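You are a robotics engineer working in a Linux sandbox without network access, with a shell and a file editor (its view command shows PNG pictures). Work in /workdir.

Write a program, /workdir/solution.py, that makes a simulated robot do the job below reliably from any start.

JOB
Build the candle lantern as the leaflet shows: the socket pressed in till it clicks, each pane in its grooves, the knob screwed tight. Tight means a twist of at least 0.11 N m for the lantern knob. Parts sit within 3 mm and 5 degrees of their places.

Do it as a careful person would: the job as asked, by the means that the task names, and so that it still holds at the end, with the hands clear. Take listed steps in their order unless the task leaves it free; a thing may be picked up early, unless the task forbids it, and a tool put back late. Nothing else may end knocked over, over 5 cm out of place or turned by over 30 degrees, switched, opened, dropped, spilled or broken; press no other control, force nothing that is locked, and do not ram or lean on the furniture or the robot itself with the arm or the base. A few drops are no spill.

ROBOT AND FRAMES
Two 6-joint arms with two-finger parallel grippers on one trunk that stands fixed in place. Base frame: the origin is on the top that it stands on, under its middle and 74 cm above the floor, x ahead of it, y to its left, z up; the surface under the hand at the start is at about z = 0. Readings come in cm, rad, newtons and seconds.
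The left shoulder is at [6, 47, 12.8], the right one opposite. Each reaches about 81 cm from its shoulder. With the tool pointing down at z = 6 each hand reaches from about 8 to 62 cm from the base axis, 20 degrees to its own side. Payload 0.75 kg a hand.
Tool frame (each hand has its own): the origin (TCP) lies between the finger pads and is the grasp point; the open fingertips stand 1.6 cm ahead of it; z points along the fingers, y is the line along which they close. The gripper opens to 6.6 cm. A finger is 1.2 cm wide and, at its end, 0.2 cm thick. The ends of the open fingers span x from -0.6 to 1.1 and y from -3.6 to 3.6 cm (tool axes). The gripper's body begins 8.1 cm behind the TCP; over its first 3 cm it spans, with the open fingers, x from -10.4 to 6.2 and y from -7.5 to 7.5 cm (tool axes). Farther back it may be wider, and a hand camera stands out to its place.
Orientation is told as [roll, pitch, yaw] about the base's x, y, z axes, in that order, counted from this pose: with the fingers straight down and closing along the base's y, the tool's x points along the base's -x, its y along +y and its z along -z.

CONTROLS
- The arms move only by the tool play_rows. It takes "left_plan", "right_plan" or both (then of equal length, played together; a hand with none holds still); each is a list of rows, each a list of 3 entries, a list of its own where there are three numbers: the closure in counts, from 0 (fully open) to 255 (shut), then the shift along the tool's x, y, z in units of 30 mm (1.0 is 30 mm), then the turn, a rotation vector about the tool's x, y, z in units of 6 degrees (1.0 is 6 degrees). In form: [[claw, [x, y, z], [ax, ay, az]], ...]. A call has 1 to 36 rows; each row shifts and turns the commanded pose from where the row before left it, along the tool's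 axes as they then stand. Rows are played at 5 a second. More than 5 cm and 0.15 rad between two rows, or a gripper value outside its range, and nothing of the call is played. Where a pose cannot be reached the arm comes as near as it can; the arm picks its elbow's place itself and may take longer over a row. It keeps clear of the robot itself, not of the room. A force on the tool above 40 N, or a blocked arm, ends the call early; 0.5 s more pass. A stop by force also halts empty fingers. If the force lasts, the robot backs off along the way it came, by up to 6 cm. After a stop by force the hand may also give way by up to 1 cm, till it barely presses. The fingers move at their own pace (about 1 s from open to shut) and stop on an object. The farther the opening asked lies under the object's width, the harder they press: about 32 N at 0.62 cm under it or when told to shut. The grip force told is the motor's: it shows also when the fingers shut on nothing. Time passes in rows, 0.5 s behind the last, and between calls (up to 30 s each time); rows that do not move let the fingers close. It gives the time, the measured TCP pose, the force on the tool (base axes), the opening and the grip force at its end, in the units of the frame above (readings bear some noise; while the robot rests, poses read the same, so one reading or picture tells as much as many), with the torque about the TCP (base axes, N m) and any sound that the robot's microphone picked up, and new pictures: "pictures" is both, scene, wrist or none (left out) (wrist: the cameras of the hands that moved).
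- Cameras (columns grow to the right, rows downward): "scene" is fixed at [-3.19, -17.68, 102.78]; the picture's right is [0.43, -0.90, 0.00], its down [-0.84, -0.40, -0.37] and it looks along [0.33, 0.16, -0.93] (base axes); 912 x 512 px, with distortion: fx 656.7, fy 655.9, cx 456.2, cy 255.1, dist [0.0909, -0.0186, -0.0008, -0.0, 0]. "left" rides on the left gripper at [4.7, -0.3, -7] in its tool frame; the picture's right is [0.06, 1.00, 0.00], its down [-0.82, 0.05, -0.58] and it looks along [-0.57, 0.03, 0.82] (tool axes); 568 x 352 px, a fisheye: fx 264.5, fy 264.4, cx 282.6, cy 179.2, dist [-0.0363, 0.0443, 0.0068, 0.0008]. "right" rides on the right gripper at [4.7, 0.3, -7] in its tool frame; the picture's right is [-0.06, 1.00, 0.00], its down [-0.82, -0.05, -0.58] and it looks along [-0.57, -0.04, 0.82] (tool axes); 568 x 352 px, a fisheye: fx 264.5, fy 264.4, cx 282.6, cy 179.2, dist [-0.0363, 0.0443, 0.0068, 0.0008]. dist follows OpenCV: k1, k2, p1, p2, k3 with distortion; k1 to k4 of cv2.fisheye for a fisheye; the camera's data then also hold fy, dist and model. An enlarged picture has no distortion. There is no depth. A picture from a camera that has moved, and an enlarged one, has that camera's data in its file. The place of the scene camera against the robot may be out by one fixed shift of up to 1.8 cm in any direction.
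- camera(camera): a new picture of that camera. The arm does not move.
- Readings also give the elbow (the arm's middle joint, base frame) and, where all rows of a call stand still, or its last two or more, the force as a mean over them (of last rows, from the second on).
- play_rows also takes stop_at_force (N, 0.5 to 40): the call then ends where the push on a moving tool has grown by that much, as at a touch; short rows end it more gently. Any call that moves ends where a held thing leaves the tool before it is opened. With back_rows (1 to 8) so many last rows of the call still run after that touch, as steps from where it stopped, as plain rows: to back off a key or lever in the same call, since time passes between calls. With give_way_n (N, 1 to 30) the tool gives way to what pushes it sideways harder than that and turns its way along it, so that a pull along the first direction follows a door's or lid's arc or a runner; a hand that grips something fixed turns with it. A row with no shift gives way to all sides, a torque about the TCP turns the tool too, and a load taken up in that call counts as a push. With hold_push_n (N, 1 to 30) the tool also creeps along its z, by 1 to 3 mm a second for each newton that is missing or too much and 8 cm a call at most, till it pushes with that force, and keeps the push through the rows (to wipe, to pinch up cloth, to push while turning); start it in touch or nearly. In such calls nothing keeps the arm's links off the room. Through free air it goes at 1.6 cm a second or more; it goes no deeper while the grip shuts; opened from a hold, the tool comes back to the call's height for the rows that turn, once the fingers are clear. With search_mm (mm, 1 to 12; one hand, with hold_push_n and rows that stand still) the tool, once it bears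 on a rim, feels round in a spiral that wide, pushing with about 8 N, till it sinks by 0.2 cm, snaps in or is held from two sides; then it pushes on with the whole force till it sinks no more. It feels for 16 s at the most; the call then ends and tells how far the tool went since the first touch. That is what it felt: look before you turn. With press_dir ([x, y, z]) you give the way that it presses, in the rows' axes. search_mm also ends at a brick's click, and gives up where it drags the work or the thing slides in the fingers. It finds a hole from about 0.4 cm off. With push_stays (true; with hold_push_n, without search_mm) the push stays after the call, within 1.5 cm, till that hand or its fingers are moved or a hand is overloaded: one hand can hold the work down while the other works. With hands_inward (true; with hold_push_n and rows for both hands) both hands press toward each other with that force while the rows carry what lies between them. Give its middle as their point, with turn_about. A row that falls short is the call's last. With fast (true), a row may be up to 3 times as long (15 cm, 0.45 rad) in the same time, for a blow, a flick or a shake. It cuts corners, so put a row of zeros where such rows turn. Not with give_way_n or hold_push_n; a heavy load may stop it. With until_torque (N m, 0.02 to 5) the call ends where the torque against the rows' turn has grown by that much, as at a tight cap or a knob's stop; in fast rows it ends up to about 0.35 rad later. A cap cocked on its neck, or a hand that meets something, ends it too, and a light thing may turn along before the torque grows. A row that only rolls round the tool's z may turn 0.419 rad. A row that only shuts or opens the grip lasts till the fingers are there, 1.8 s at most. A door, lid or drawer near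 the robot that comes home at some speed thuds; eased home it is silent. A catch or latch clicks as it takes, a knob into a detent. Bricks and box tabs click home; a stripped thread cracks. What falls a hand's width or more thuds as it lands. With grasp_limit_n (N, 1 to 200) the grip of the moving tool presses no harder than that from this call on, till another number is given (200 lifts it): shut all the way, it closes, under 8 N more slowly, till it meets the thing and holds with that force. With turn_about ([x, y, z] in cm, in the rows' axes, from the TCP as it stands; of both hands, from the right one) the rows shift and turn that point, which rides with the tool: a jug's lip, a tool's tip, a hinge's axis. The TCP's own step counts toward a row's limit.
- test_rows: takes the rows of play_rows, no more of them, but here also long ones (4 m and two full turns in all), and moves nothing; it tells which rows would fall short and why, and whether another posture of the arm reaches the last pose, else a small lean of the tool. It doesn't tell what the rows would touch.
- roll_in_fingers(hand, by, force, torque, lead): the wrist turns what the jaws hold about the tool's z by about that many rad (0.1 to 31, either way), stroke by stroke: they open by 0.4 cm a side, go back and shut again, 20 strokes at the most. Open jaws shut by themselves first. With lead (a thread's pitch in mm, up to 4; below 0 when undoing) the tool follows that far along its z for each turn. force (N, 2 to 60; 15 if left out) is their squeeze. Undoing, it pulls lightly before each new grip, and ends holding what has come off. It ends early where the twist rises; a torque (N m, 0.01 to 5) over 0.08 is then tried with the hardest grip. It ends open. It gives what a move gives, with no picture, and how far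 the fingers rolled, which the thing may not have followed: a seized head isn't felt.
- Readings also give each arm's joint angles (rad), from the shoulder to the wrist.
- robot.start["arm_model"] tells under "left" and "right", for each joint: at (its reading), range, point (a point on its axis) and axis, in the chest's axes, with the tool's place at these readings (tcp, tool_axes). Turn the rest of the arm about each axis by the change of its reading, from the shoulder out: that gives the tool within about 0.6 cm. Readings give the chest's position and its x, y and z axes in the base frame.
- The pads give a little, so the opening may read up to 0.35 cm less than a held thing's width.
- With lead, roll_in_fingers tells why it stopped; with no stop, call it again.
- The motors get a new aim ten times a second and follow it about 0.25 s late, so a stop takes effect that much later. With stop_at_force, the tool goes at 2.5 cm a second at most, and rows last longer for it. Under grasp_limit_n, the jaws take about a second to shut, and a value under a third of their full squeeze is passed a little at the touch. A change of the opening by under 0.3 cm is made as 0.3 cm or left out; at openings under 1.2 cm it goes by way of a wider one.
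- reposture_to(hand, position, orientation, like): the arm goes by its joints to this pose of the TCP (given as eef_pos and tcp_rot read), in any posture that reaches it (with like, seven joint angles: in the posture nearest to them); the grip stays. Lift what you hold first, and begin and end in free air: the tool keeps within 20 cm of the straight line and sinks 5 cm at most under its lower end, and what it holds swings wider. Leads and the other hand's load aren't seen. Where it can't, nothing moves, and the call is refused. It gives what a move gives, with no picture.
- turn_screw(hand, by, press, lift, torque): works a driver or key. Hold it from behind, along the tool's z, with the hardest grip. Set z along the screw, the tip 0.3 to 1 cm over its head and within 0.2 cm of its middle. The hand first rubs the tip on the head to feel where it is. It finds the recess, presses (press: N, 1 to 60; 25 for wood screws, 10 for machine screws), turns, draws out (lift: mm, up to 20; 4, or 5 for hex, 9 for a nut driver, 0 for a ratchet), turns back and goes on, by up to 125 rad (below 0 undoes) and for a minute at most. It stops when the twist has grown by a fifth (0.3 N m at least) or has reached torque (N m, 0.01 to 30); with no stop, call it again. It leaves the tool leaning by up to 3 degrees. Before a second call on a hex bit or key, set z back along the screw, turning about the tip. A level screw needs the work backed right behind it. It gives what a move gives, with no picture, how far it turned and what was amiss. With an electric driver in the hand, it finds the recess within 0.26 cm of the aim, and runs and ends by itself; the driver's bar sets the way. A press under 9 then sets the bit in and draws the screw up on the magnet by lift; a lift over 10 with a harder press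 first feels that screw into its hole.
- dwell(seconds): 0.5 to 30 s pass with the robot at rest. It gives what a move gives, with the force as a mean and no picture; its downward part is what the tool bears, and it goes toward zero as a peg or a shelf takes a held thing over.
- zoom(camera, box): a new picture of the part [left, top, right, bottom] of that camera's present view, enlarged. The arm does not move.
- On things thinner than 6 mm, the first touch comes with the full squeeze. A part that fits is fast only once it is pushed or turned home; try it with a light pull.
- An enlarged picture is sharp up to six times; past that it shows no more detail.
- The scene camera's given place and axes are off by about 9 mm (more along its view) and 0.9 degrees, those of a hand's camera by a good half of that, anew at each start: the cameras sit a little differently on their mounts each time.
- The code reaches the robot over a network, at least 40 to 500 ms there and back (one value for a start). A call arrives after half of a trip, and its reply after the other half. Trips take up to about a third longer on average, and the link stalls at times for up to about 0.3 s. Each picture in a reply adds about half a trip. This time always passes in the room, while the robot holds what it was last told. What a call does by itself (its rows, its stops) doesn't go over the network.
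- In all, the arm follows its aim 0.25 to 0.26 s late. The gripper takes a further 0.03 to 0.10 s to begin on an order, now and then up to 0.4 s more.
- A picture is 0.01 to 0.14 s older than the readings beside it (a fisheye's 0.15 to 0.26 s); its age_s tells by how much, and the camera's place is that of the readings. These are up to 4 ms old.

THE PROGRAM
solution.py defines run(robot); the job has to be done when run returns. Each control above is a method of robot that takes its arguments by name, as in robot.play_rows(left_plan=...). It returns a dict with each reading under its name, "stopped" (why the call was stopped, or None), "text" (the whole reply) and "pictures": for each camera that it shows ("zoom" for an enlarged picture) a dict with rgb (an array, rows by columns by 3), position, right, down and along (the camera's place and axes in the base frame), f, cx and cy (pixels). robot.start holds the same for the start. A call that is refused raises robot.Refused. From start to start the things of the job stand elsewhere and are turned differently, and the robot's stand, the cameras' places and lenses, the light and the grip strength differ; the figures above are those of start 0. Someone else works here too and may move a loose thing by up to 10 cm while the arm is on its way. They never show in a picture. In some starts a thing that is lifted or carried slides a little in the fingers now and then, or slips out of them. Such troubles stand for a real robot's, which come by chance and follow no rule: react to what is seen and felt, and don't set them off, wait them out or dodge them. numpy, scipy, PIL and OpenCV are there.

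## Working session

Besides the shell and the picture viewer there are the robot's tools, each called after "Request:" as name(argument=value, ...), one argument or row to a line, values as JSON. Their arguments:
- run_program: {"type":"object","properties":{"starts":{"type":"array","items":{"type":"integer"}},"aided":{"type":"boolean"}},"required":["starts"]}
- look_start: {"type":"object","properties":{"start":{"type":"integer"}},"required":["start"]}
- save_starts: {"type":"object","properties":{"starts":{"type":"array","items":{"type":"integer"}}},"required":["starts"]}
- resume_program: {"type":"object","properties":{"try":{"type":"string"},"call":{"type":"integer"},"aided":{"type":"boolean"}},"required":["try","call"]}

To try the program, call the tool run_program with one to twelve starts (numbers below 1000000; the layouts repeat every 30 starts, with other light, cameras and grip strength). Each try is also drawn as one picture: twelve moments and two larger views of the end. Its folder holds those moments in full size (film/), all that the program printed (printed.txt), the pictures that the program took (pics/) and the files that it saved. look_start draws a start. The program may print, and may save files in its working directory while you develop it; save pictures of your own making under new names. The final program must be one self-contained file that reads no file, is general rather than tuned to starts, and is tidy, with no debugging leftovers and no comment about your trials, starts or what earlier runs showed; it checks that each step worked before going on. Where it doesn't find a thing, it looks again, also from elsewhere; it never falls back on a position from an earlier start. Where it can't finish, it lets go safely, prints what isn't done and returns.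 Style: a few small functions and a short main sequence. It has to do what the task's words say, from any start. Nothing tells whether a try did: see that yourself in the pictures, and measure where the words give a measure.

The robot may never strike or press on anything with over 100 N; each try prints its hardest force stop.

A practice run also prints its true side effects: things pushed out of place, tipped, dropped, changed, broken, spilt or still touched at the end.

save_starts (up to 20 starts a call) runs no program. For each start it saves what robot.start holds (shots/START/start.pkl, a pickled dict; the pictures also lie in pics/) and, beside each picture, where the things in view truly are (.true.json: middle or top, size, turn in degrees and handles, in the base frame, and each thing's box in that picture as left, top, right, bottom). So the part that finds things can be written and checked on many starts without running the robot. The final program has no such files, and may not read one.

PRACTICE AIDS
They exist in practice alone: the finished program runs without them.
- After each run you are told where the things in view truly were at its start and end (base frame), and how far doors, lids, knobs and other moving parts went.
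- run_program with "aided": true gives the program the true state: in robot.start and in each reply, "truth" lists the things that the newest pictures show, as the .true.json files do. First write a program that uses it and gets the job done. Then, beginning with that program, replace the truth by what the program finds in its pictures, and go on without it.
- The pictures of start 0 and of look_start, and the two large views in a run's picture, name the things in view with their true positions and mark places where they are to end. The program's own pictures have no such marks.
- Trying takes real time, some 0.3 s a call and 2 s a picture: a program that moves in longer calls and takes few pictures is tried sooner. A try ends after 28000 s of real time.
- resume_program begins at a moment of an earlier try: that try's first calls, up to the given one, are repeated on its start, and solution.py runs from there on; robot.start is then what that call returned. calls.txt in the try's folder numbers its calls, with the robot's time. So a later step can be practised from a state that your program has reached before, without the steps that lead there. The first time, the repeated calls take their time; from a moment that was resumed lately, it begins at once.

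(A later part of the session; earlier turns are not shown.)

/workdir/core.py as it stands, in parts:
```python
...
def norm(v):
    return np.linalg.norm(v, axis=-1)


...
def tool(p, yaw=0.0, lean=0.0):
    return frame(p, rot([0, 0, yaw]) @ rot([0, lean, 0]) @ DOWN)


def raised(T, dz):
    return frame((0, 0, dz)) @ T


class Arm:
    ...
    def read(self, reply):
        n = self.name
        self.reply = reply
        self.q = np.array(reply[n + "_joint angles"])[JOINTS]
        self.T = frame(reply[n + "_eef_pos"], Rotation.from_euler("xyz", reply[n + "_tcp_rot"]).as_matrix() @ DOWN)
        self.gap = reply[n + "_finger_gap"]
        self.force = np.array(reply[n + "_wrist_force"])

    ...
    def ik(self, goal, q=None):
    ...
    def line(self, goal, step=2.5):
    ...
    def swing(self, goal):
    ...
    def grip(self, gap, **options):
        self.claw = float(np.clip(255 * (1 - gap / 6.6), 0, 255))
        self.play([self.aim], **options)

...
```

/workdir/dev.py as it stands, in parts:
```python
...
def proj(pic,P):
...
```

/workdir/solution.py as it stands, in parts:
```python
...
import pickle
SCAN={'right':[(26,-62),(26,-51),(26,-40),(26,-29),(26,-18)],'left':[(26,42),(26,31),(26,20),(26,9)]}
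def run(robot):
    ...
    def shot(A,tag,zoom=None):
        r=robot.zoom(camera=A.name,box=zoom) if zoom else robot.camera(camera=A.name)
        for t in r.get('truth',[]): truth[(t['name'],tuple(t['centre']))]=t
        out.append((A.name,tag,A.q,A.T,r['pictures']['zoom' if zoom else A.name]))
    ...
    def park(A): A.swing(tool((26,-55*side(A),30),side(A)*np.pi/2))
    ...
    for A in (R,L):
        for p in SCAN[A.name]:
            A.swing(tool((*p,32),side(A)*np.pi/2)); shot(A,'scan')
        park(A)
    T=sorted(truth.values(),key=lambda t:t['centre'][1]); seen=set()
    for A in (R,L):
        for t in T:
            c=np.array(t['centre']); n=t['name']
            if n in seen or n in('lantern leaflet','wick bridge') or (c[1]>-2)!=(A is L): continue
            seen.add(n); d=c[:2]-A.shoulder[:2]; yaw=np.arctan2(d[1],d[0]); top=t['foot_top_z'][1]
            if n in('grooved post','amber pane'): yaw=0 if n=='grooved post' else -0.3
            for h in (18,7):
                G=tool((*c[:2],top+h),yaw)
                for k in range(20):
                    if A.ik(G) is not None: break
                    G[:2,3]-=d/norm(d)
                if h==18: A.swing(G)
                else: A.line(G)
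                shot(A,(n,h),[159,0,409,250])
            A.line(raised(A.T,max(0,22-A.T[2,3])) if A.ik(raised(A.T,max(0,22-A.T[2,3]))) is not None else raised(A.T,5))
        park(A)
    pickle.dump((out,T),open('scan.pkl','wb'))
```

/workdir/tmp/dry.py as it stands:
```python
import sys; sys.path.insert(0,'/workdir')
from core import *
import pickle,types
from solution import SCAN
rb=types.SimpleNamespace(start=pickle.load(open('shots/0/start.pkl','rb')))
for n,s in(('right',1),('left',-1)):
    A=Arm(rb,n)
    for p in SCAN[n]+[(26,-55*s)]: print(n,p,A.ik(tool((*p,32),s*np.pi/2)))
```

View /workdir/tmp/a.png

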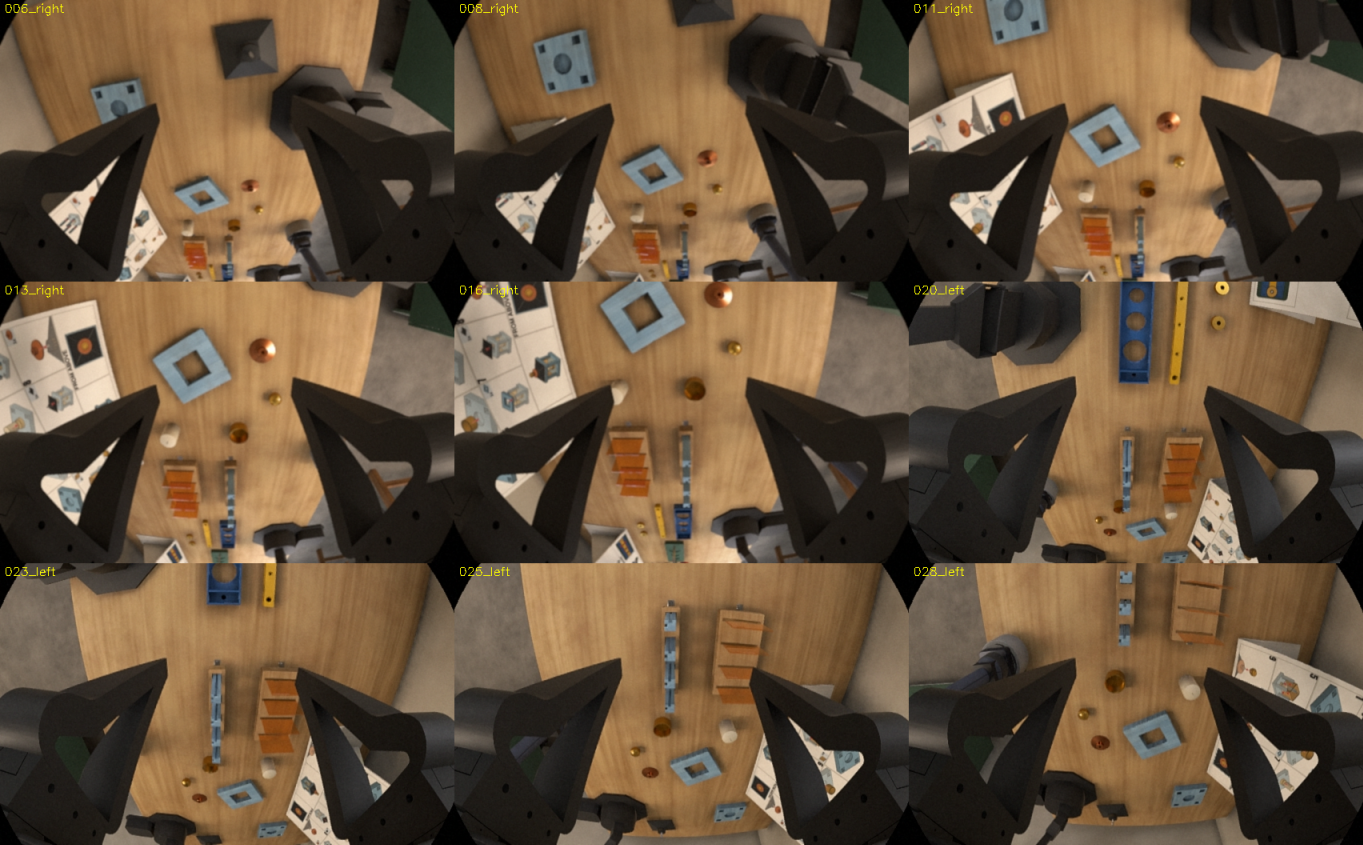

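View /workdir/tmp/b.png

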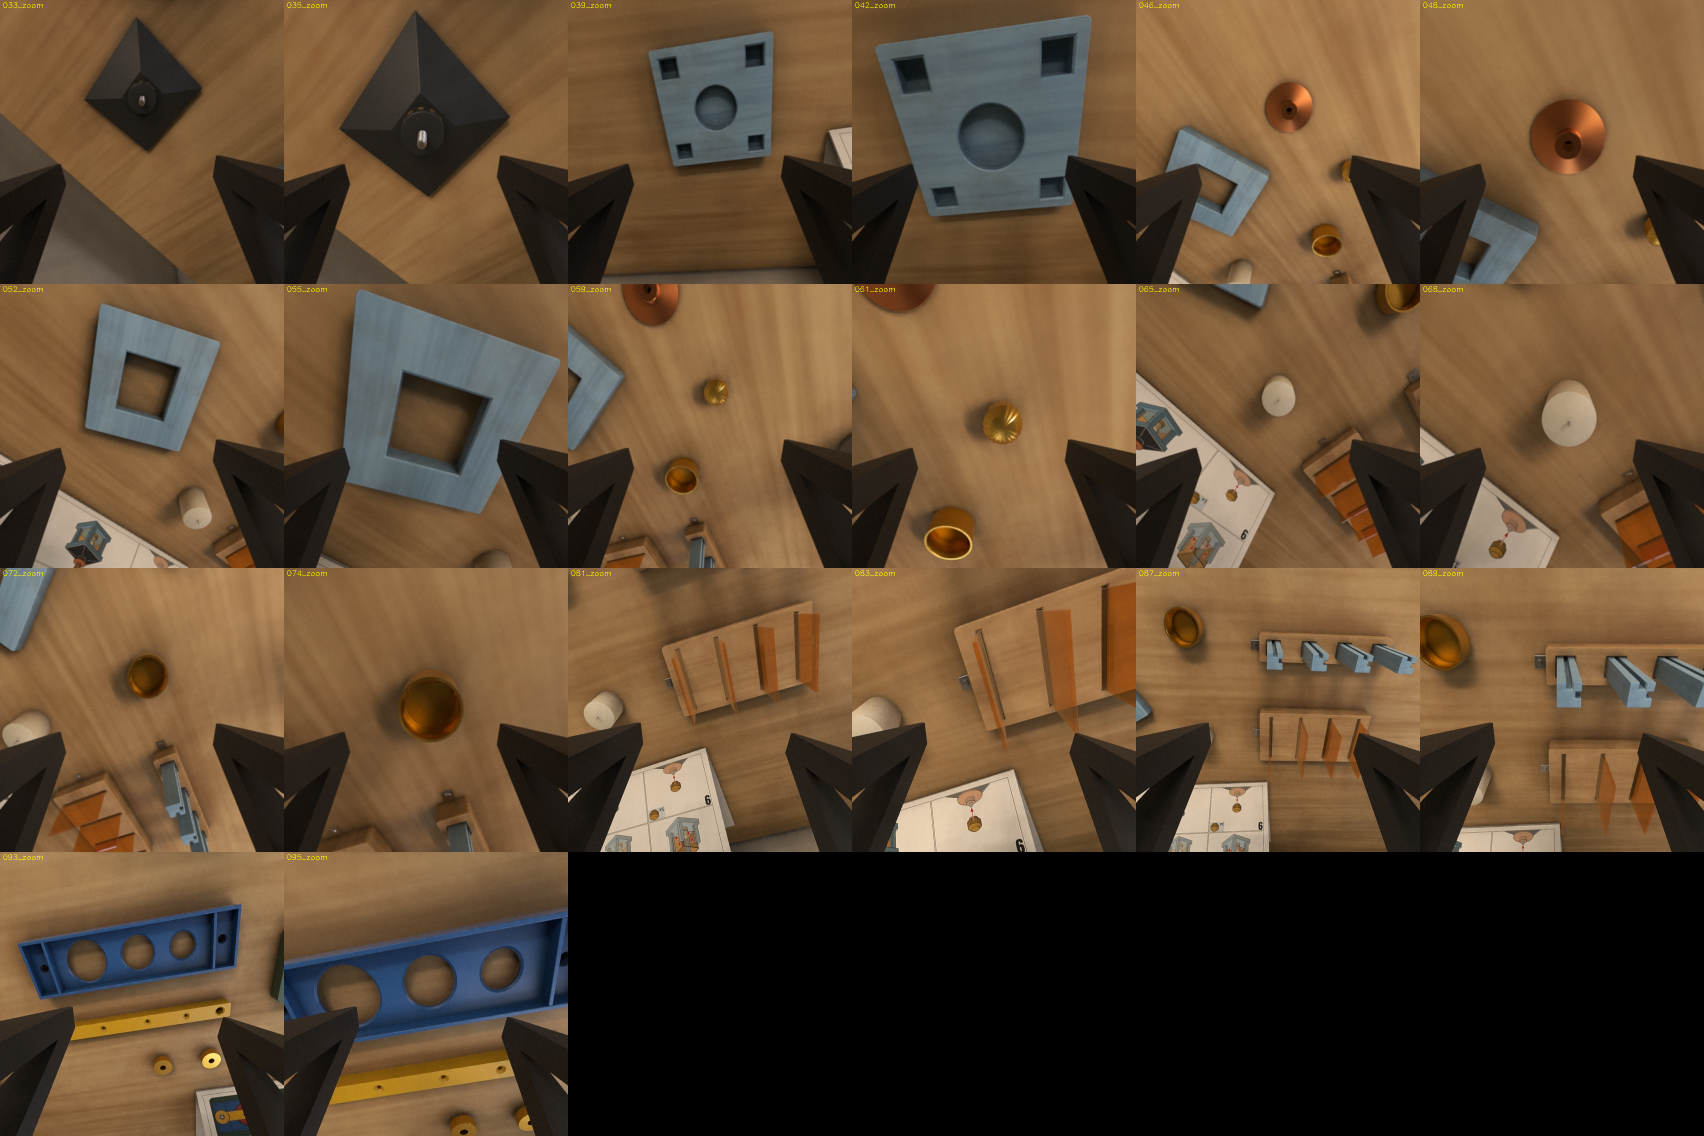

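```bash
cd /workdir && python - <<'E'
s=open('solution.py').read()
s=s.replace("""            for h in (18,7):
                G=tool((*c[:2],top+h),yaw)
                for k in range(20):
                    if A.ik(G) is not None: break
                    G[:2,3]-=d/norm(d)
                if h==18: A.swing(G)
                else: A.line(G)
                shot(A,(n,h),[159,0,409,250])
            A.line(raised(A.T,max(0,22-A.T[2,3])) if A.ik(raised(A.T,max(0,22-A.T[2,3]))) is not None else raised(A.T,5))
""","""            for z in (24,top+7,24):
                G=tool((*c[:2],z),yaw)
                for k in range(20):
                    if A.ik(G) is not None: break
                    G[:2,3]-=d/norm(d)
                again=abs(A.T[2,3]-top-7)<2.5 and norm(A.T[:2,3]-c[:2])<8 and z==24
                A.swing(G)
                if not again: shot(A,(n,z),[159,0,409,250])
""").replace("in('lantern leaflet','wick bridge') or","not in NAMES or").replace("def run","NAMES=['lantern base', 'candle socket', 'votive candle', 'crown frame', 'lantern roof', 'copper cowl', 'lantern knob','grooved post', 'amber pane']\ndef run")
s=s.replace("""        park(A)
    T=""","""        park(A); shot(A,'open',[159,0,409,250]); A.grip(3.3); shot(A,'half',[159,0,409,250]); A.grip(0); shot(A,'shut',[159,0,409,250]); A.grip(6.6)
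    T=""").replace("[(26,-62),","[(26,-64),").replace("(26,-51),(26,-40),(26,-29),(26,-18)","(26,-53),(26,-42),(26,-31),(26,-20),(25,-9)")
open('solution.py','w').write(s)
E
cat solution.py | tail -32; python tmp/dry.py | cut -c1-60
```

```text
SCAN={'right':[(26,-64),(26,-53),(26,-42),(26,-31),(26,-20),(25,-9)],'left':[(26,42),(26,31),(26,20),(26,9)]}
NAMES=['lantern base', 'candle socket', 'votive candle', 'crown frame', 'lantern roof', 'copper cowl', 'lantern knob','grooved post', 'amber pane']
def run(robot):
    L,R=Arm(robot,'left'),Arm(robot,'right'); out=[]; truth={}
    def shot(A,tag,zoom=None):
        r=robot.zoom(camera=A.name,box=zoom) if zoom else robot.camera(camera=A.name)
        for t in r.get('truth',[]): truth[(t['name'],tuple(t['centre']))]=t
        out.append((A.name,tag,A.q,A.T,r['pictures']['zoom' if zoom else A.name]))
    def side(A): return 1 if A is R else -1
    def park(A): A.swing(tool((26,-55*side(A),30),side(A)*np.pi/2))
    park(L)
    for A in (R,L):
        for p in SCAN[A.name]:
            A.swing(tool((*p,32),side(A)*np.pi/2)); shot(A,'scan')
        park(A); shot(A,'open',[159,0,409,250]); A.grip(3.3); shot(A,'half',[159,0,409,250]); A.grip(0); shot(A,'shut',[159,0,409,250]); A.grip(6.6)
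    T=sorted(truth.values(),key=lambda t:t['centre'][1]); seen=set()
    for A in (R,L):
        for t in T:
            c=np.array(t['centre']); n=t['name']
            if n in seen or n not in NAMES or (c[1]>-2)!=(A is L): continue
            seen.add(n); d=c[:2]-A.shoulder[:2]; yaw=np.arctan2(d[1],d[0]); top=t['foot_top_z'][1]
            if n in('grooved post','amber pane'): yaw=0 if n=='grooved post' else -0.3
            for z in (24,top+7,24):
                G=tool((*c[:2],z),yaw)
                for k in range(20):
                    if A.ik(G) is not None: break
                    G[:2,3]-=d/norm(d)
                again=abs(A.T[2,3]-top-7)<2.5 and norm(A.T[:2,3]-c[:2])<8 and z==24
                A.swing(G)
                if not again: shot(A,(n,z),[159,0,409,250])
        park(A)
    pickle.dump((out,T),open('scan.pkl','wb'))
right (26, -64) [-7.03471239e-01 -2.76377200e-01  1.55318994
  1.86425235e+00 -2.27535835e+00]
right (26, -53) [-2.90396344e-01 -4.45298911e-01  1.69250090
  1.89414079e+00 -1.86235520e+00]
right (26, -42) [ 2.45591988e-01 -4.53359726e-01  1.69839166
  1.89672597e+00 -1.32637656e+00]
right (26, -31) [ 6.74894091e-01 -2.96281976e-01  1.57118150
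  1.86716291e+00 -8.97009023e-01]
right (26, -20) [ 9.33218667e-01 -3.16822063e-02  1.29761002
  1.87627979e+00 -6.38645645e-01]
right (25, -9) [ 1.10705749e+00  3.29015126e-01  8.04106519e
  2.00916117e+00 -4.64819708e-01]
right (26, -55) [-3.79420670e-01 -4.24795711e-01  1.67720680
  1.88886651e+00 -1.95136725e+00]
left (26, 42) [ 2.45724676e-01 -4.53256446e-01  1.69822170e+
  1.89677775e+00 -1.32616623e+00]
left (26, 31) [ 6.74908813e-01 -2.96122450e-01  1.57096122e+
  1.86721803e+00 -8.96914986e-01]
left (26, 20) [ 9.33195654e-01 -3.15020476e-02  1.29736989e+
  1.87633916e+00 -6.38588886e-01]
left (26, 9) [ 1.08621330e+00  3.53469299e-01  7.65606807e-0
  2.02320074e+00 -4.85600176e-01]
left (26, 55) [-3.79176582e-01 -4.24816285e-01  1.67712986e+
  1.88893653e+00 -1.95104357e+00]
```

Request:
run_program(
  starts=[35,37,42,50,51,52,54,55],
  aided=true,
)

```text
start 35: the program ran to its end; ended at 152 s after 83 calls; force stops 0; side effects: none; picture: runs/014_start35/film.png
truly, at the start (base frame, cm): lantern base middle [18.6, -13.2, 1.1], turned -173.0 degrees; votive candle middle [27.8, 34.6, 2.9], turned 137.0 degrees; grooved post middle [25.5, 28.9, 5.5], turned 90.0 degrees; amber pane middle [38.5, 28.8, 4.4], turned 0.0 degrees; grooved post middle [25.5, 24.3, 5.5], turned 90.0 degrees; amber pane middle [38.5, 24.4, 4.4], turned 0.0 degrees; grooved post middle [25.5, 19.7, 5.5], turned 90.0 degrees; amber pane middle [38.5, 19.8, 4.4], turned 0.0 degrees; grooved post middle [25.5, 15.1, 5.5], turned 90.0 degrees; amber pane middle [38.5, 15.0, 4.4], turned 0.0 degrees; crown frame middle [33.8, -37.8, 0.9], turned 157.0 degrees; lantern roof middle [58.5, -35.1, 3.4], turned 93.0 degrees; copper cowl middle [37.0, -16.7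, 0.8], turned 6.0 degrees; candle socket middle [41.2, -2.3, 1.3], turned -170.0 degrees; lantern knob middle [21.3, -26.8, 1.2], turned 92.0 degrees; lantern leaflet middle [57.5, 0.4, 13.3], turned -89.0 degrees
truly, at the end (base frame, cm): lantern base middle [18.6, -13.2, 1.1], turned -173.0 degrees; votive candle middle [27.8, 34.6, 2.9], turned 137.0 degrees; grooved post middle [25.5, 28.9, 5.5], turned 90.0 degrees; amber pane middle [38.5, 28.8, 4.4], turned 0.0 degrees; grooved post middle [25.5, 24.3, 5.5], turned 90.0 degrees; amber pane middle [38.5, 24.4, 4.4], turned 0.0 degrees; grooved post middle [25.5, 19.7, 5.5], turned 90.0 degrees; amber pane middle [38.5, 19.8, 4.4], turned 0.0 degrees; grooved post middle [25.5, 15.1, 5.5], turned 90.0 degrees; amber pane middle [38.5, 15.0, 4.4], turned 0.0 degrees; crown frame middle [33.8, -37.8, 0.9], turned 157.0 degrees; lantern roof middle [58.5, -35.1, 3.4], turned 93.0 degrees; copper cowl middle [37.0, -16.7, 0.8], turned 6.0 degrees; candle socket middle [41.2, -2.3, 1.3], turned -170.0 degrees; lantern knob middle [21.3, -26.8, 1.2], turned 92.0 degrees; pouring pan middle [26.5, 54.0, 1.1], turned -90.0 degrees

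start 37: the program ran to its end; ended at 163 s after 85 calls; force stops 0; side effects: none; picture: runs/014_start37/film.png
truly, at the start (base frame, cm): lantern base middle [15.8, -21.0, 1.1], turned -107.0 degrees; votive candle middle [29.6, -5.2, 2.9], turned 155.0 degrees; grooved post middle [25.5, 13.9, 5.5], turned 90.0 degrees; amber pane middle [38.5, 13.8, 4.4], turned 0.0 degrees; grooved post middle [25.5, 9.3, 5.5], turned 90.0 degrees; amber pane middle [38.5, 9.4, 4.4], turned 0.0 degrees; grooved post middle [25.5, 4.7, 5.5], turned 90.0 degrees; amber pane middle [38.5, 4.8, 4.4], turned 0.0 degrees; grooved post middle [25.5, 0.1, 5.5], turned 90.0 degrees; amber pane middle [38.5, 0.0, 4.4], turned 0.0 degrees; crown frame middle [22.6, -39.7, 0.9], turned 31.0 degrees; lantern roof middle [39.4, -53.7, 3.4], turned 19.0 degrees; copper cowl middle [31.9, -19.4, 0.8], turned 154.0 degrees; candle socket middle [14.6, 14.8, 1.3], turned 97.0 degrees; lantern knob middle [55.4, -52.0, 1.2], turned 21.0 degrees; lantern leaflet middle [61.0, -19.5, 13.3], turned -86.0 degrees
truly, at the end (base frame, cm): lantern base middle [15.8, -21.0, 1.1], turned -107.0 degrees; votive candle middle [29.6, -5.2, 2.9], turned 155.0 degrees; grooved post middle [25.5, 13.9, 5.5], turned 90.0 degrees; amber pane middle [38.5, 13.8, 4.4], turned 0.0 degrees; grooved post middle [25.5, 9.3, 5.5], turned 90.0 degrees; amber pane middle [38.5, 9.4, 4.4], turned 0.0 degrees; grooved post middle [25.5, 4.7, 5.5], turned 90.0 degrees; amber pane middle [38.5, 4.8, 4.4], turned 0.0 degrees; grooved post middle [25.5, 0.1, 5.5], turned 90.0 degrees; amber pane middle [38.5, 0.0, 4.4], turned 0.0 degrees; crown frame middle [22.6, -39.7, 0.9], turned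 31.0 degrees; lantern roof middle [39.4, -53.7, 3.4], turned 19.0 degrees; copper cowl middle [31.9, -19.4, 0.8], turned 154.0 degrees; candle socket middle [14.6, 14.8, 1.3], turned 97.0 degrees; lantern knob middle [55.4, -52.0, 1.2], turned 21.0 degrees; mould base middle [30.5, 67.0, 7.6], turned -90.0 degrees

start 42: the program crashed; ended at 136 s after 78 calls; force stops 0; side effects: none; picture: runs/014_start42/film.png
truly, at the start (base frame, cm): lantern base middle [27.3, -4.8, 1.1], turned -102.0 degrees; votive candle middle [-1.1, 24.4, 2.9], turned 35.0 degrees; grooved post middle [20.5, 28.9, 5.5], turned 90.0 degrees; amber pane middle [33.5, 28.8, 4.4], turned 0.0 degrees; grooved post middle [20.5, 24.3, 5.5], turned 90.0 degrees; amber pane middle [33.5, 24.4, 4.4], turned 0.0 degrees; grooved post middle [20.5, 19.7, 5.5], turned 90.0 degrees; amber pane middle [33.5, 19.8, 4.4], turned 0.0 degrees; grooved post middle [20.5, 15.1, 5.5], turned 90.0 degrees; amber pane middle [33.5, 15.0, 4.4], turned 0.0 degrees; crown frame middle [9.3, -20.2, 0.9], turned 115.0 degrees; lantern roof middle [31.6, -42.4, 3.4], turned 125.0 degrees; copper cowl middle [30.8, -23.3, 0.8], turned 5.0 degrees; candle socket middle [23.0, -18.1, 1.3], turned -12.0 degrees; lantern knob middle [38.6, -9.5, 1.2], turned -89.0 degrees; lantern leaflet middle [53.2, -14.5, 13.3], turned -93.0 degrees
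truly, at the end (base frame, cm): lantern base middle [27.3, -4.8, 1.1], turned -102.0 degrees; votive candle middle [-1.1, 24.4, 2.9], turned 35.0 degrees; grooved post middle [20.5, 28.9, 5.5], turned 90.0 degrees; amber pane middle [33.5, 28.8, 4.4], turned 0.0 degrees; grooved post middle [20.5, 24.3, 5.5], turned 90.0 degrees; amber pane middle [33.5, 24.4, 4.4], turned 0.0 degrees; grooved post middle [20.5, 19.7, 5.5], turned 90.0 degrees; amber pane middle [33.5, 19.8, 4.4], turned 0.0 degrees; grooved post middle [20.5, 15.1, 5.5], turned 90.0 degrees; amber pane middle [33.5, 15.0, 4.4], turned 0.0 degrees; crown frame middle [9.3, -20.2, 0.9], turned 115.0 degrees; lantern roof middle [31.6, -42.4, 3.4], turned 125.0 degrees; copper cowl middle [30.8, -23.3, 0.8], turned 5.0 degrees; candle socket middle [23.0, -18.1, 1.3], turned -12.0 degrees; lantern knob middle [38.6, -9.5, 1.2], turned -89.0 degrees
Traceback (most recent call last):
  File "solution.py", line 32, in run
    A.swing(G)
    ~~~~~~~^^^
  File "/workdir/core.py", line 147, in swing
    self.follow(path)
    ~~~~~~~~~~~^^^^^^
  File "/workdir/core.py", line 120, in follow
    self.play(commands + commands[-1:], **options)
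    ~~~~~~~~~^^^^^^^^^^^^^^^^^^^^^^^^^^^^^^^^^^^^^
  File "/workdir/core.py", line 109, in play
    self.read(self.robot.play_rows(**{self.name + "_plan": rows[i:i + 36]}, **options))
              ~~~~~~~~~~~~~~~~~~~~^^^^^^^^^^^^^^^^^^^^^^^^^^^^^^^^^^^^^^^^^^^^^^^^^^^^
Refused: row 8 steps farther than a row can; nothing moved

start 50: the program ran to its end; ended at 149 s after 83 calls; force stops 0; side effects: none; picture: runs/014_start50/film.png
truly, at the start (base frame, cm): lantern base middle [25.2, -12.0, 1.1], turned 102.0 degrees; votive candle middle [41.0, -2.8, 2.9], turned 157.0 degrees; grooved post middle [25.5, 28.9, 5.5], turned 90.0 degrees; amber pane middle [38.5, 28.8, 4.4], turned 0.0 degrees; grooved post middle [25.5, 24.3, 5.5], turned 90.0 degrees; amber pane middle [38.5, 24.4, 4.4], turned 0.0 degrees; grooved post middle [25.5, 19.7, 5.5], turned 90.0 degrees; amber pane middle [38.5, 19.8, 4.4], turned 0.0 degrees; grooved post middle [25.5, 15.1, 5.5], turned 90.0 degrees; amber pane middle [38.5, 15.0, 4.4], turned 0.0 degrees; crown frame middle [27.6, -28.1, 0.9], turned -102.0 degrees; lantern roof middle [30.0, -50.5, 3.4], turned 79.0 degrees; copper cowl middle [40.6, 6.3, 0.8], turned 174.0 degrees; candle socket middle [59.4, 22.1, 1.3], turned 16.0 degrees; lantern knob middle [44.8, -31.7, 1.2], turned -41.0 degrees; lantern leaflet middle [60.1, -7.8, 13.3], turned -96.0 degrees
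truly, at the end (base frame, cm): lantern base middle [25.2, -12.0, 1.1], turned 102.0 degrees; votive candle middle [41.0, -2.8, 2.9], turned 157.0 degrees; grooved post middle [25.5, 28.9, 5.5], turned 90.0 degrees; amber pane middle [38.5, 28.8, 4.4], turned 0.0 degrees; grooved post middle [25.5, 24.3, 5.5], turned 90.0 degrees; amber pane middle [38.5, 24.4, 4.4], turned 0.0 degrees; grooved post middle [25.5, 19.7, 5.5], turned 90.0 degrees; amber pane middle [38.5, 19.8, 4.4], turned 0.0 degrees; grooved post middle [25.5, 15.1, 5.5], turned 90.0 degrees; amber pane middle [38.5, 15.0, 4.4], turned 0.0 degrees; crown frame middle [27.6, -28.1, 0.9], turned -102.0 degrees; lantern roof middle [30.0, -50.5, 3.4], turned 79.0 degrees; copper cowl middle [40.6, 6.3, 0.8], turned 174.0 degrees; candle socket middle [54.3, 17.9, 1.3], turned 17.0 degrees; lantern knob middle [44.8, -31.7, 1.2], turned -41.0 degrees; pouring pan middle [26.5, 54.0, 1.1], turned -90.0 degrees

start 51: the program ran to its end; ended at 163 s after 83 calls; force stops 0; side effects: none; picture: runs/014_start51/film.png
truly, at the start (base frame, cm): lantern base middle [19.7, -14.5, 1.1], turned -51.0 degrees; votive candle middle [33.7, -5.5, 2.9], turned 100.0 degrees; grooved post middle [25.5, 23.9, 5.5], turned 90.0 degrees; amber pane middle [38.5, 23.8, 4.4], turned 0.0 degrees; grooved post middle [25.5, 19.3, 5.5], turned 90.0 degrees; amber pane middle [38.5, 19.4, 4.4], turned 0.0 degrees; grooved post middle [25.5, 14.7, 5.5], turned 90.0 degrees; amber pane middle [38.5, 14.8, 4.4], turned 0.0 degrees; grooved post middle [25.5, 10.1, 5.5], turned 90.0 degrees; amber pane middle [38.5, 10.0, 4.4], turned 0.0 degrees; crown frame middle [50.5, -45.6, 0.9],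 turned -117.0 degrees; lantern roof middle [31.1, -38.8, 3.4], turned 67.0 degrees; copper cowl middle [37.3, -25.8, 0.8], turned 156.0 degrees; candle socket middle [16.7, 28.7, 1.3], turned 102.0 degrees; lantern knob middle [20.0, -41.4, 1.2], turned -102.0 degrees; lantern leaflet middle [58.4, -13.0, 13.3], turned -90.0 degrees
truly, at the end (base frame, cm): lantern base middle [19.7, -14.5, 1.1], turned -51.0 degrees; votive candle middle [33.7, -5.5, 2.9], turned 100.0 degrees; grooved post middle [25.5, 23.9, 5.5], turned 90.0 degrees; amber pane middle [38.5, 23.8, 4.4], turned 0.0 degrees; grooved post middle [25.5, 19.3, 5.5], turned 90.0 degrees; amber pane middle [38.5, 19.4, 4.4], turned 0.0 degrees; grooved post middle [25.5, 14.7, 5.5], turned 90.0 degrees; amber pane middle [38.5, 14.8, 4.4], turned 0.0 degrees; grooved post middle [25.5, 10.1, 5.5], turned 90.0 degrees; amber pane middle [38.5, 10.0, 4.4], turned 0.0 degrees; crown frame middle [50.5, -45.6, 0.9], turned -117.0 degrees; lantern roof middle [31.1, -38.8, 3.4], turned 67.0 degrees; copper cowl middle [37.3, -25.8, 0.8], turned 156.0 degrees; candle socket middle [16.7, 28.7, 1.3], turned 102.0 degrees; lantern knob middle [20.0, -41.4, 1.2], turned -102.0 degrees; pouring pan middle [26.5, 49.0, 1.1], turned -90.0 degrees

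start 52: the program ran to its end; ended at 144 s after 83 calls; force stops 0; side effects: none; picture: runs/014_start52/film.png
truly, at the start (base frame, cm): lantern base middle [16.3, -25.6, 1.1], turned -142.0 degrees; votive candle middle [13.7, 11.2, 2.9], turned 83.0 degrees; grooved post middle [20.5, 18.9, 5.5], turned 90.0 degrees; amber pane middle [33.5, 18.8, 4.4], turned 0.0 degrees; grooved post middle [20.5, 14.3, 5.5], turned 90.0 degrees; amber pane middle [33.5, 14.4, 4.4], turned 0.0 degrees; grooved post middle [20.5, 9.7, 5.5], turned 90.0 degrees; amber pane middle [33.5, 9.8, 4.4], turned 0.0 degrees; grooved post middle [20.5, 5.1, 5.5], turned 90.0 degrees; amber pane middle [33.5, 5.0, 4.4], turned 0.0 degrees; crown frame middle [34.9, -34.3, 0.9], turned 67.0 degrees; lantern roof middle [23.9, -52.4, 3.4], turned -108.0 degrees; copper cowl middle [31.2, -13.6, 0.8], turned -28.0 degrees; candle socket middle [7.6, 17.8, 1.3], turned 24.0 degrees; lantern knob middle [35.7, -51.1, 1.2], turned -128.0 degrees; lantern leaflet middle [56.3, -16.8, 13.3], turned -85.0 degrees
truly, at the end (base frame, cm): lantern base middle [16.3, -25.6, 1.1], turned -142.0 degrees; votive candle middle [13.7, 11.2, 2.9], turned 83.0 degrees; grooved post middle [20.5, 18.9, 5.5], turned 90.0 degrees; amber pane middle [33.5, 18.8, 4.4], turned 0.0 degrees; grooved post middle [20.5, 14.3, 5.5], turned 90.0 degrees; amber pane middle [33.5, 14.4, 4.4], turned 0.0 degrees; grooved post middle [20.5, 9.7, 5.5], turned 90.0 degrees; amber pane middle [33.5, 9.8, 4.4], turned 0.0 degrees; grooved post middle [20.5, 5.1, 5.5], turned 90.0 degrees; amber pane middle [33.5, 5.0, 4.4], turned 0.0 degrees; crown frame middle [34.9, -34.3, 0.9], turned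 67.0 degrees; lantern roof middle [23.9, -52.4, 3.4], turned -108.0 degrees; copper cowl middle [31.2, -13.6, 0.8], turned -28.0 degrees; candle socket middle [7.6, 17.8, 1.3], turned 24.0 degrees; lantern knob middle [35.7, -51.1, 1.2], turned -128.0 degrees; thumb nut middle [37.0, 53.0, 0.8], turned -90.0 degrees

start 54: the program ran to its end; ended at 165 s after 83 calls; force stops 0; side effects: none; picture: runs/014_start54/film.png
truly, at the start (base frame, cm): lantern base middle [27.9, 1.7, 1.1], turned 173.0 degrees; votive candle middle [34.7, 13.6, 2.9], turned 22.0 degrees; grooved post middle [25.5, 33.9, 5.5], turned 90.0 degrees; amber pane middle [38.5, 33.8, 4.4], turned 0.0 degrees; grooved post middle [25.5, 29.3, 5.5], turned 90.0 degrees; amber pane middle [38.5, 29.4, 4.4], turned 0.0 degrees; grooved post middle [25.5, 24.7, 5.5], turned 90.0 degrees; amber pane middle [38.5, 24.8, 4.4], turned 0.0 degrees; grooved post middle [25.5, 20.1, 5.5], turned 90.0 degrees; amber pane middle [38.5, 20.0, 4.4], turned 0.0 degrees; crown frame middle [33.2, -16.3, 0.9], turned 170.0 degrees; lantern roof middle [46.2, -36.5, 3.4], turned -98.0 degrees; copper cowl middle [19.2, -41.6, 0.8], turned 162.0 degrees; candle socket middle [30.8, 39.3, 1.3], turned -69.0 degrees; lantern knob middle [13.7, -19.0, 1.2], turned 106.0 degrees; lantern leaflet middle [59.2, 0.7, 13.3], turned -101.0 degrees
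truly, at the end (base frame, cm): lantern base middle [27.9, 1.7, 1.1], turned 173.0 degrees; votive candle middle [34.7, 13.6, 2.9], turned 22.0 degrees; grooved post middle [25.5, 33.9, 5.5], turned 90.0 degrees; amber pane middle [38.5, 33.8, 4.4], turned 0.0 degrees; grooved post middle [25.5, 29.3, 5.5], turned 90.0 degrees; amber pane middle [38.5, 29.4, 4.4], turned 0.0 degrees; grooved post middle [25.5, 24.7, 5.5], turned 90.0 degrees; amber pane middle [38.5, 24.8, 4.4], turned 0.0 degrees; grooved post middle [25.5, 20.1, 5.5], turned 90.0 degrees; amber pane middle [38.5, 20.0, 4.4], turned 0.0 degrees; crown frame middle [33.2, -16.3, 0.9], turned 170.0 degrees; lantern roof middle [46.2, -36.5, 3.4], turned -98.0 degrees; copper cowl middle [19.2, -41.6, 0.8], turned 162.0 degrees; candle socket middle [30.8, 39.3, 1.3], turned -69.0 degrees; lantern knob middle [13.7, -19.0, 1.2], turned 106.0 degrees; pouring pan middle [26.5, 59.0, 1.1], turned -90.0 degrees

start 55: the program ran to its end; ended at 160 s after 82 calls; force stops 0; side effects: none; picture: runs/014_start55/film.png
truly, at the start (base frame, cm): lantern base middle [26.1, -12.3, 1.1], turned 5.0 degrees; votive candle middle [42.3, 14.6, 2.9], turned -19.0 degrees; grooved post middle [20.5, 18.9, 5.5], turned 90.0 degrees; amber pane middle [33.5, 18.8, 4.4], turned 0.0 degrees; grooved post middle [20.5, 14.3, 5.5], turned 90.0 degrees; amber pane middle [33.5, 14.4, 4.4], turned 0.0 degrees; grooved post middle [20.5, 9.7, 5.5], turned 90.0 degrees; amber pane middle [33.5, 9.8, 4.4], turned 0.0 degrees; grooved post middle [20.5, 5.1, 5.5], turned 90.0 degrees; amber pane middle [33.5, 5.0, 4.4], turned 0.0 degrees; crown frame middle [3.3, -19.7, 0.9], turned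 -155.0 degrees; lantern roof middle [29.7, -45.7, 3.4], turned -135.0 degrees; copper cowl middle [24.5, -24.7, 0.8], turned -100.0 degrees; candle socket middle [11.8, 24.1, 1.3], turned -46.0 degrees; lantern knob middle [49.2, -44.4, 1.2], turned -140.0 degrees; lantern leaflet middle [53.0, -13.7, 13.3], turned -88.0 degrees
truly, at the end (base frame, cm): lantern base middle [26.1, -12.3, 1.1], turned 5.0 degrees; votive candle middle [42.3, 14.6, 2.9], turned -19.0 degrees; grooved post middle [20.5, 18.9, 5.5], turned 90.0 degrees; amber pane middle [33.5, 18.8, 4.4], turned 0.0 degrees; grooved post middle [20.5, 14.3, 5.5], turned 90.0 degrees; amber pane middle [33.5, 14.4, 4.4], turned 0.0 degrees; grooved post middle [20.5, 9.7, 5.5], turned 90.0 degrees; amber pane middle [33.5, 9.8, 4.4], turned 0.0 degrees; grooved post middle [20.5, 5.1, 5.5], turned 90.0 degrees; amber pane middle [33.5, 5.0, 4.4], turned 0.0 degrees; crown frame middle [3.3, -19.7, 0.9], turned -155.0 degrees; lantern roof middle [29.7, -45.7, 3.4], turned -135.0 degrees; copper cowl middle [16.0, -28.5, 0.8], turned -104.0 degrees; candle socket middle [11.8, 24.1, 1.3], turned -46.0 degrees; lantern knob middle [49.2, -44.4, 1.2], turned -140.0 degrees; wick bridge middle [29.5, 44.0, 0.8], turned -90.0 degrees
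```

```bash
cd /workdir && cat > tmp/ld.py <<'E'
import sys,glob,pickle; sys.path.insert(0,'/workdir')
import numpy as np,cv2
np.set_printoptions(linewidth=200,suppress=True,precision=2)
RUNS=sorted(glob.glob('/workdir/runs/01[34]_start*/scan.pkl'))
def load(f): return pickle.load(open(f,'rb'))
def grid(ims,cols,out,scale=1):
    h=max(i.shape[0] for i in ims); w=max(i.shape[1] for i in ims); rows=(len(ims)+cols-1)//cols
    M=np.zeros((rows*h,cols*w,3),np.uint8)
    for k,i in enumerate(ims):
        if i.ndim==2: i=np.dstack([i]*3)
        M[k//cols*h:k//cols*h+i.shape[0],k%cols*w:k%cols*w+i.shape[1]]=i
    if scale!=1: M=cv2.resize(M,None,fx=scale,fy=scale,interpolation=cv2.INTER_AREA if scale<1 else cv2.INTER_CUBIC)
    cv2.imwrite(out,M[...,::-1])
E
cat > tmp/f1.py <<'E'
from ld import *
ims=[]
for f in RUNS[1:3]:
    out,T=load(f)
    for n,tag,q,P,pic in out:
        if tag in('open','half','shut') and n=='left':
            im=pic['rgb'][290:460,90:520]; ims.append((255*(im/255.)**.5).astype(np.uint8)); print(pic['f'],pic['cx'],pic['cy'])
grid([ims[i] for i in (0,3,1,4,2,5)],2,'/workdir/tmp/a.png',1.7)
E
cd tmp && python f1.py
```

```text
456.2 280.0 419.4
456.2 280.0 419.4
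456.2 280.0 419.4
456.2 280.0 419.4
456.2 280.0 419.4
456.2 280.0 419.4
```

View /workdir/tmp/a.png

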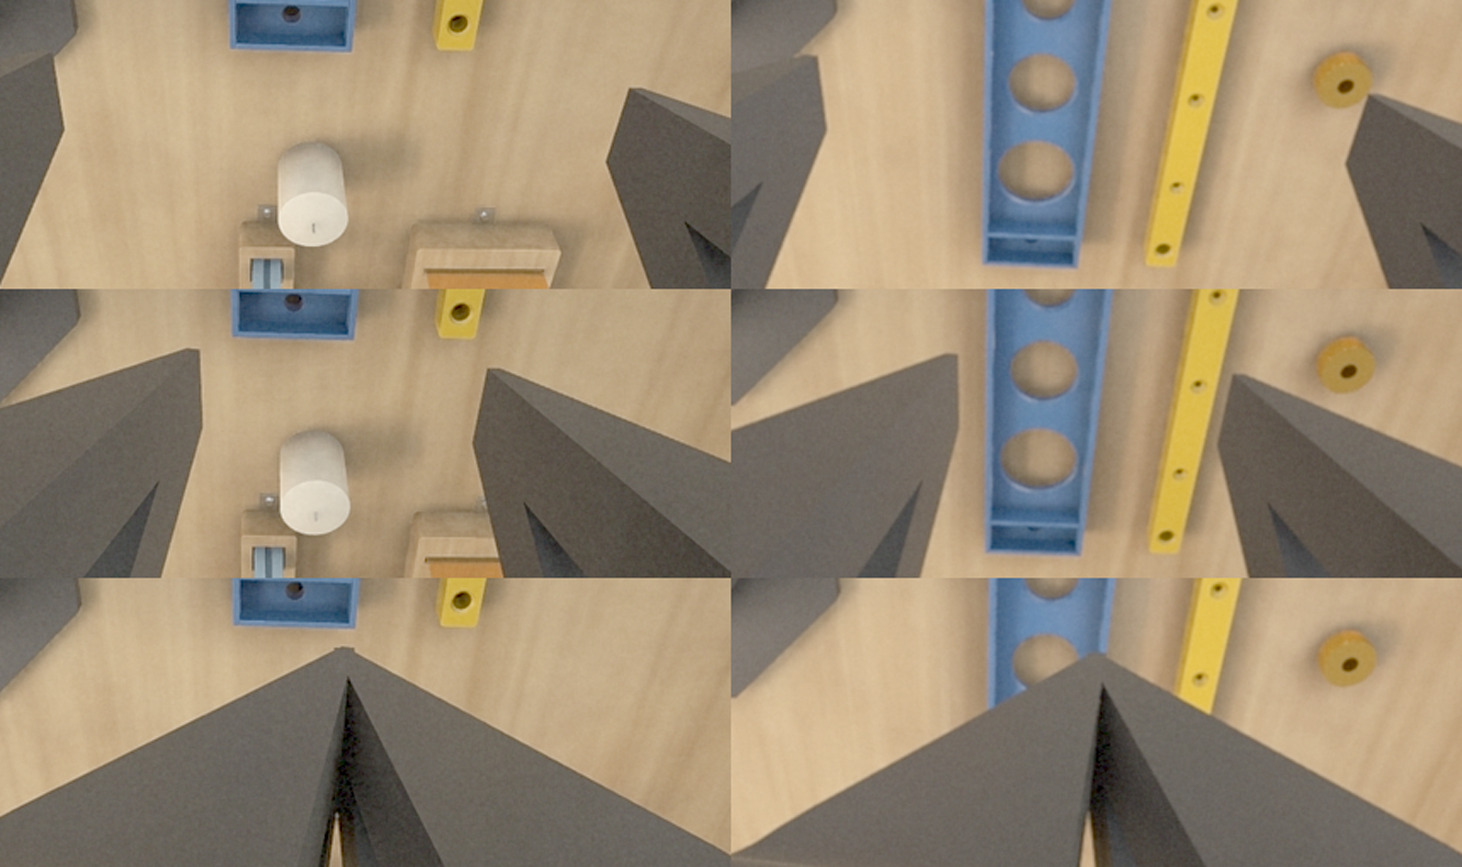

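```bash
cd /workdir && cat > tmp/c1.py <<'E'
from ld import *
from dev import proj
from core import *
st={}; ims=[]
for f in RUNS:
    out,T=load(f); row=[]
    for n,tag,q,P,pic in out:
        if tag=='scan':
            L=np.log(pic['rgb'].astype(np.float32)+4); C=np.dstack([L[...,0]-L[...,1],L[...,2]-L[...,1],L[...,1]])
            g=np.stack(np.meshgrid(np.arange(15,40.),np.arange(-60,50.),[0]),-1).reshape(-1,3); u=proj(pic,g); k=(u[:,1]>0)&(u[:,1]<120)&(abs(u[:,0]-284)<250)&((g-pic['position'])@pic['along']>0)
            u=u[k].astype(int); w=np.median(C[u[:,1],u[:,0]],0); row.append(w)
    row=np.array(row); print(f[-18:-9],'wood R',np.median(row[:5],0),'L',np.median(row[6:],0),'sd',row[:5].std(0),row[6:].std(0))
    for n,tag,q,P,pic in out:
        if isinstance(tag,tuple) and tag[1]!=24 and tag[1]!=18 and tag[0] in('candle socket','lantern knob','copper cowl','amber pane','votive candle') and len(ims)<45 and f in RUNS[1:4]:
            L=np.log(cv2.GaussianBlur(pic['rgb'],(0,0),1).astype(np.float32)+4); C=np.dstack([L[...,0]-L[...,1],L[...,2]-L[...,1],L[...,1]]); C-=np.median(C[:300],(0,1))
            s=np.s_[60:400,130:470]
            ims.append((tag[0],np.hstack([pic['rgb'][s]]+[np.dstack([np.clip(128+C[s][...,i]*k,0,255).astype(np.uint8)]*3) for i,k in((0,300),(1,150))])))
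grid([i for n,i in sorted(ims,key=lambda a:a[0])],3,'/workdir/tmp/a.png',0.5)
E
cd tmp && python c1.py
```

```text
13_start1 wood R [ 0.28 -0.44  4.86] L [ 0.28 -0.42  4.78] sd [0.01 0.01 0.11] [0.02 0.01 0.09]
4_start35 wood R [ 0.29 -0.45  4.76] L [ 0.28 -0.44  4.67] sd [0.01 0.01 0.11] [0.01 0.01 0.03]
4_start37 wood R [ 0.33 -0.48  4.62] L [ 0.29 -0.43  4.59] sd [0.01 0.01 0.08] [0.02 0.02 0.08]
4_start50 wood R [ 0.32 -0.49  4.67] L [ 0.32 -0.48  4.54] sd [0.02 0.02 0.16] [0.01 0.02 0.02]
4_start51 wood R [ 0.31 -0.44  4.62] L [ 0.29 -0.42  4.71] sd [0.01 0.01 0.1 ] [0.01 0.01 0.03]
4_start52 wood R [ 0.32 -0.49  4.82] L [ 0.28 -0.41  4.45] sd [0.01 0.01 0.13] [0.02 0.03 0.08]
4_start54 wood R [ 0.32 -0.49  4.85] L [ 0.3  -0.43  4.61] sd [0.01 0.01 0.19] [0.01 0.01 0.05]
4_start55 wood R [ 0.36 -0.49  4.62] L [ 0.27 -0.41  4.5 ] sd [0.01 0.01 0.08] [0.02 0.02 0.12]
```

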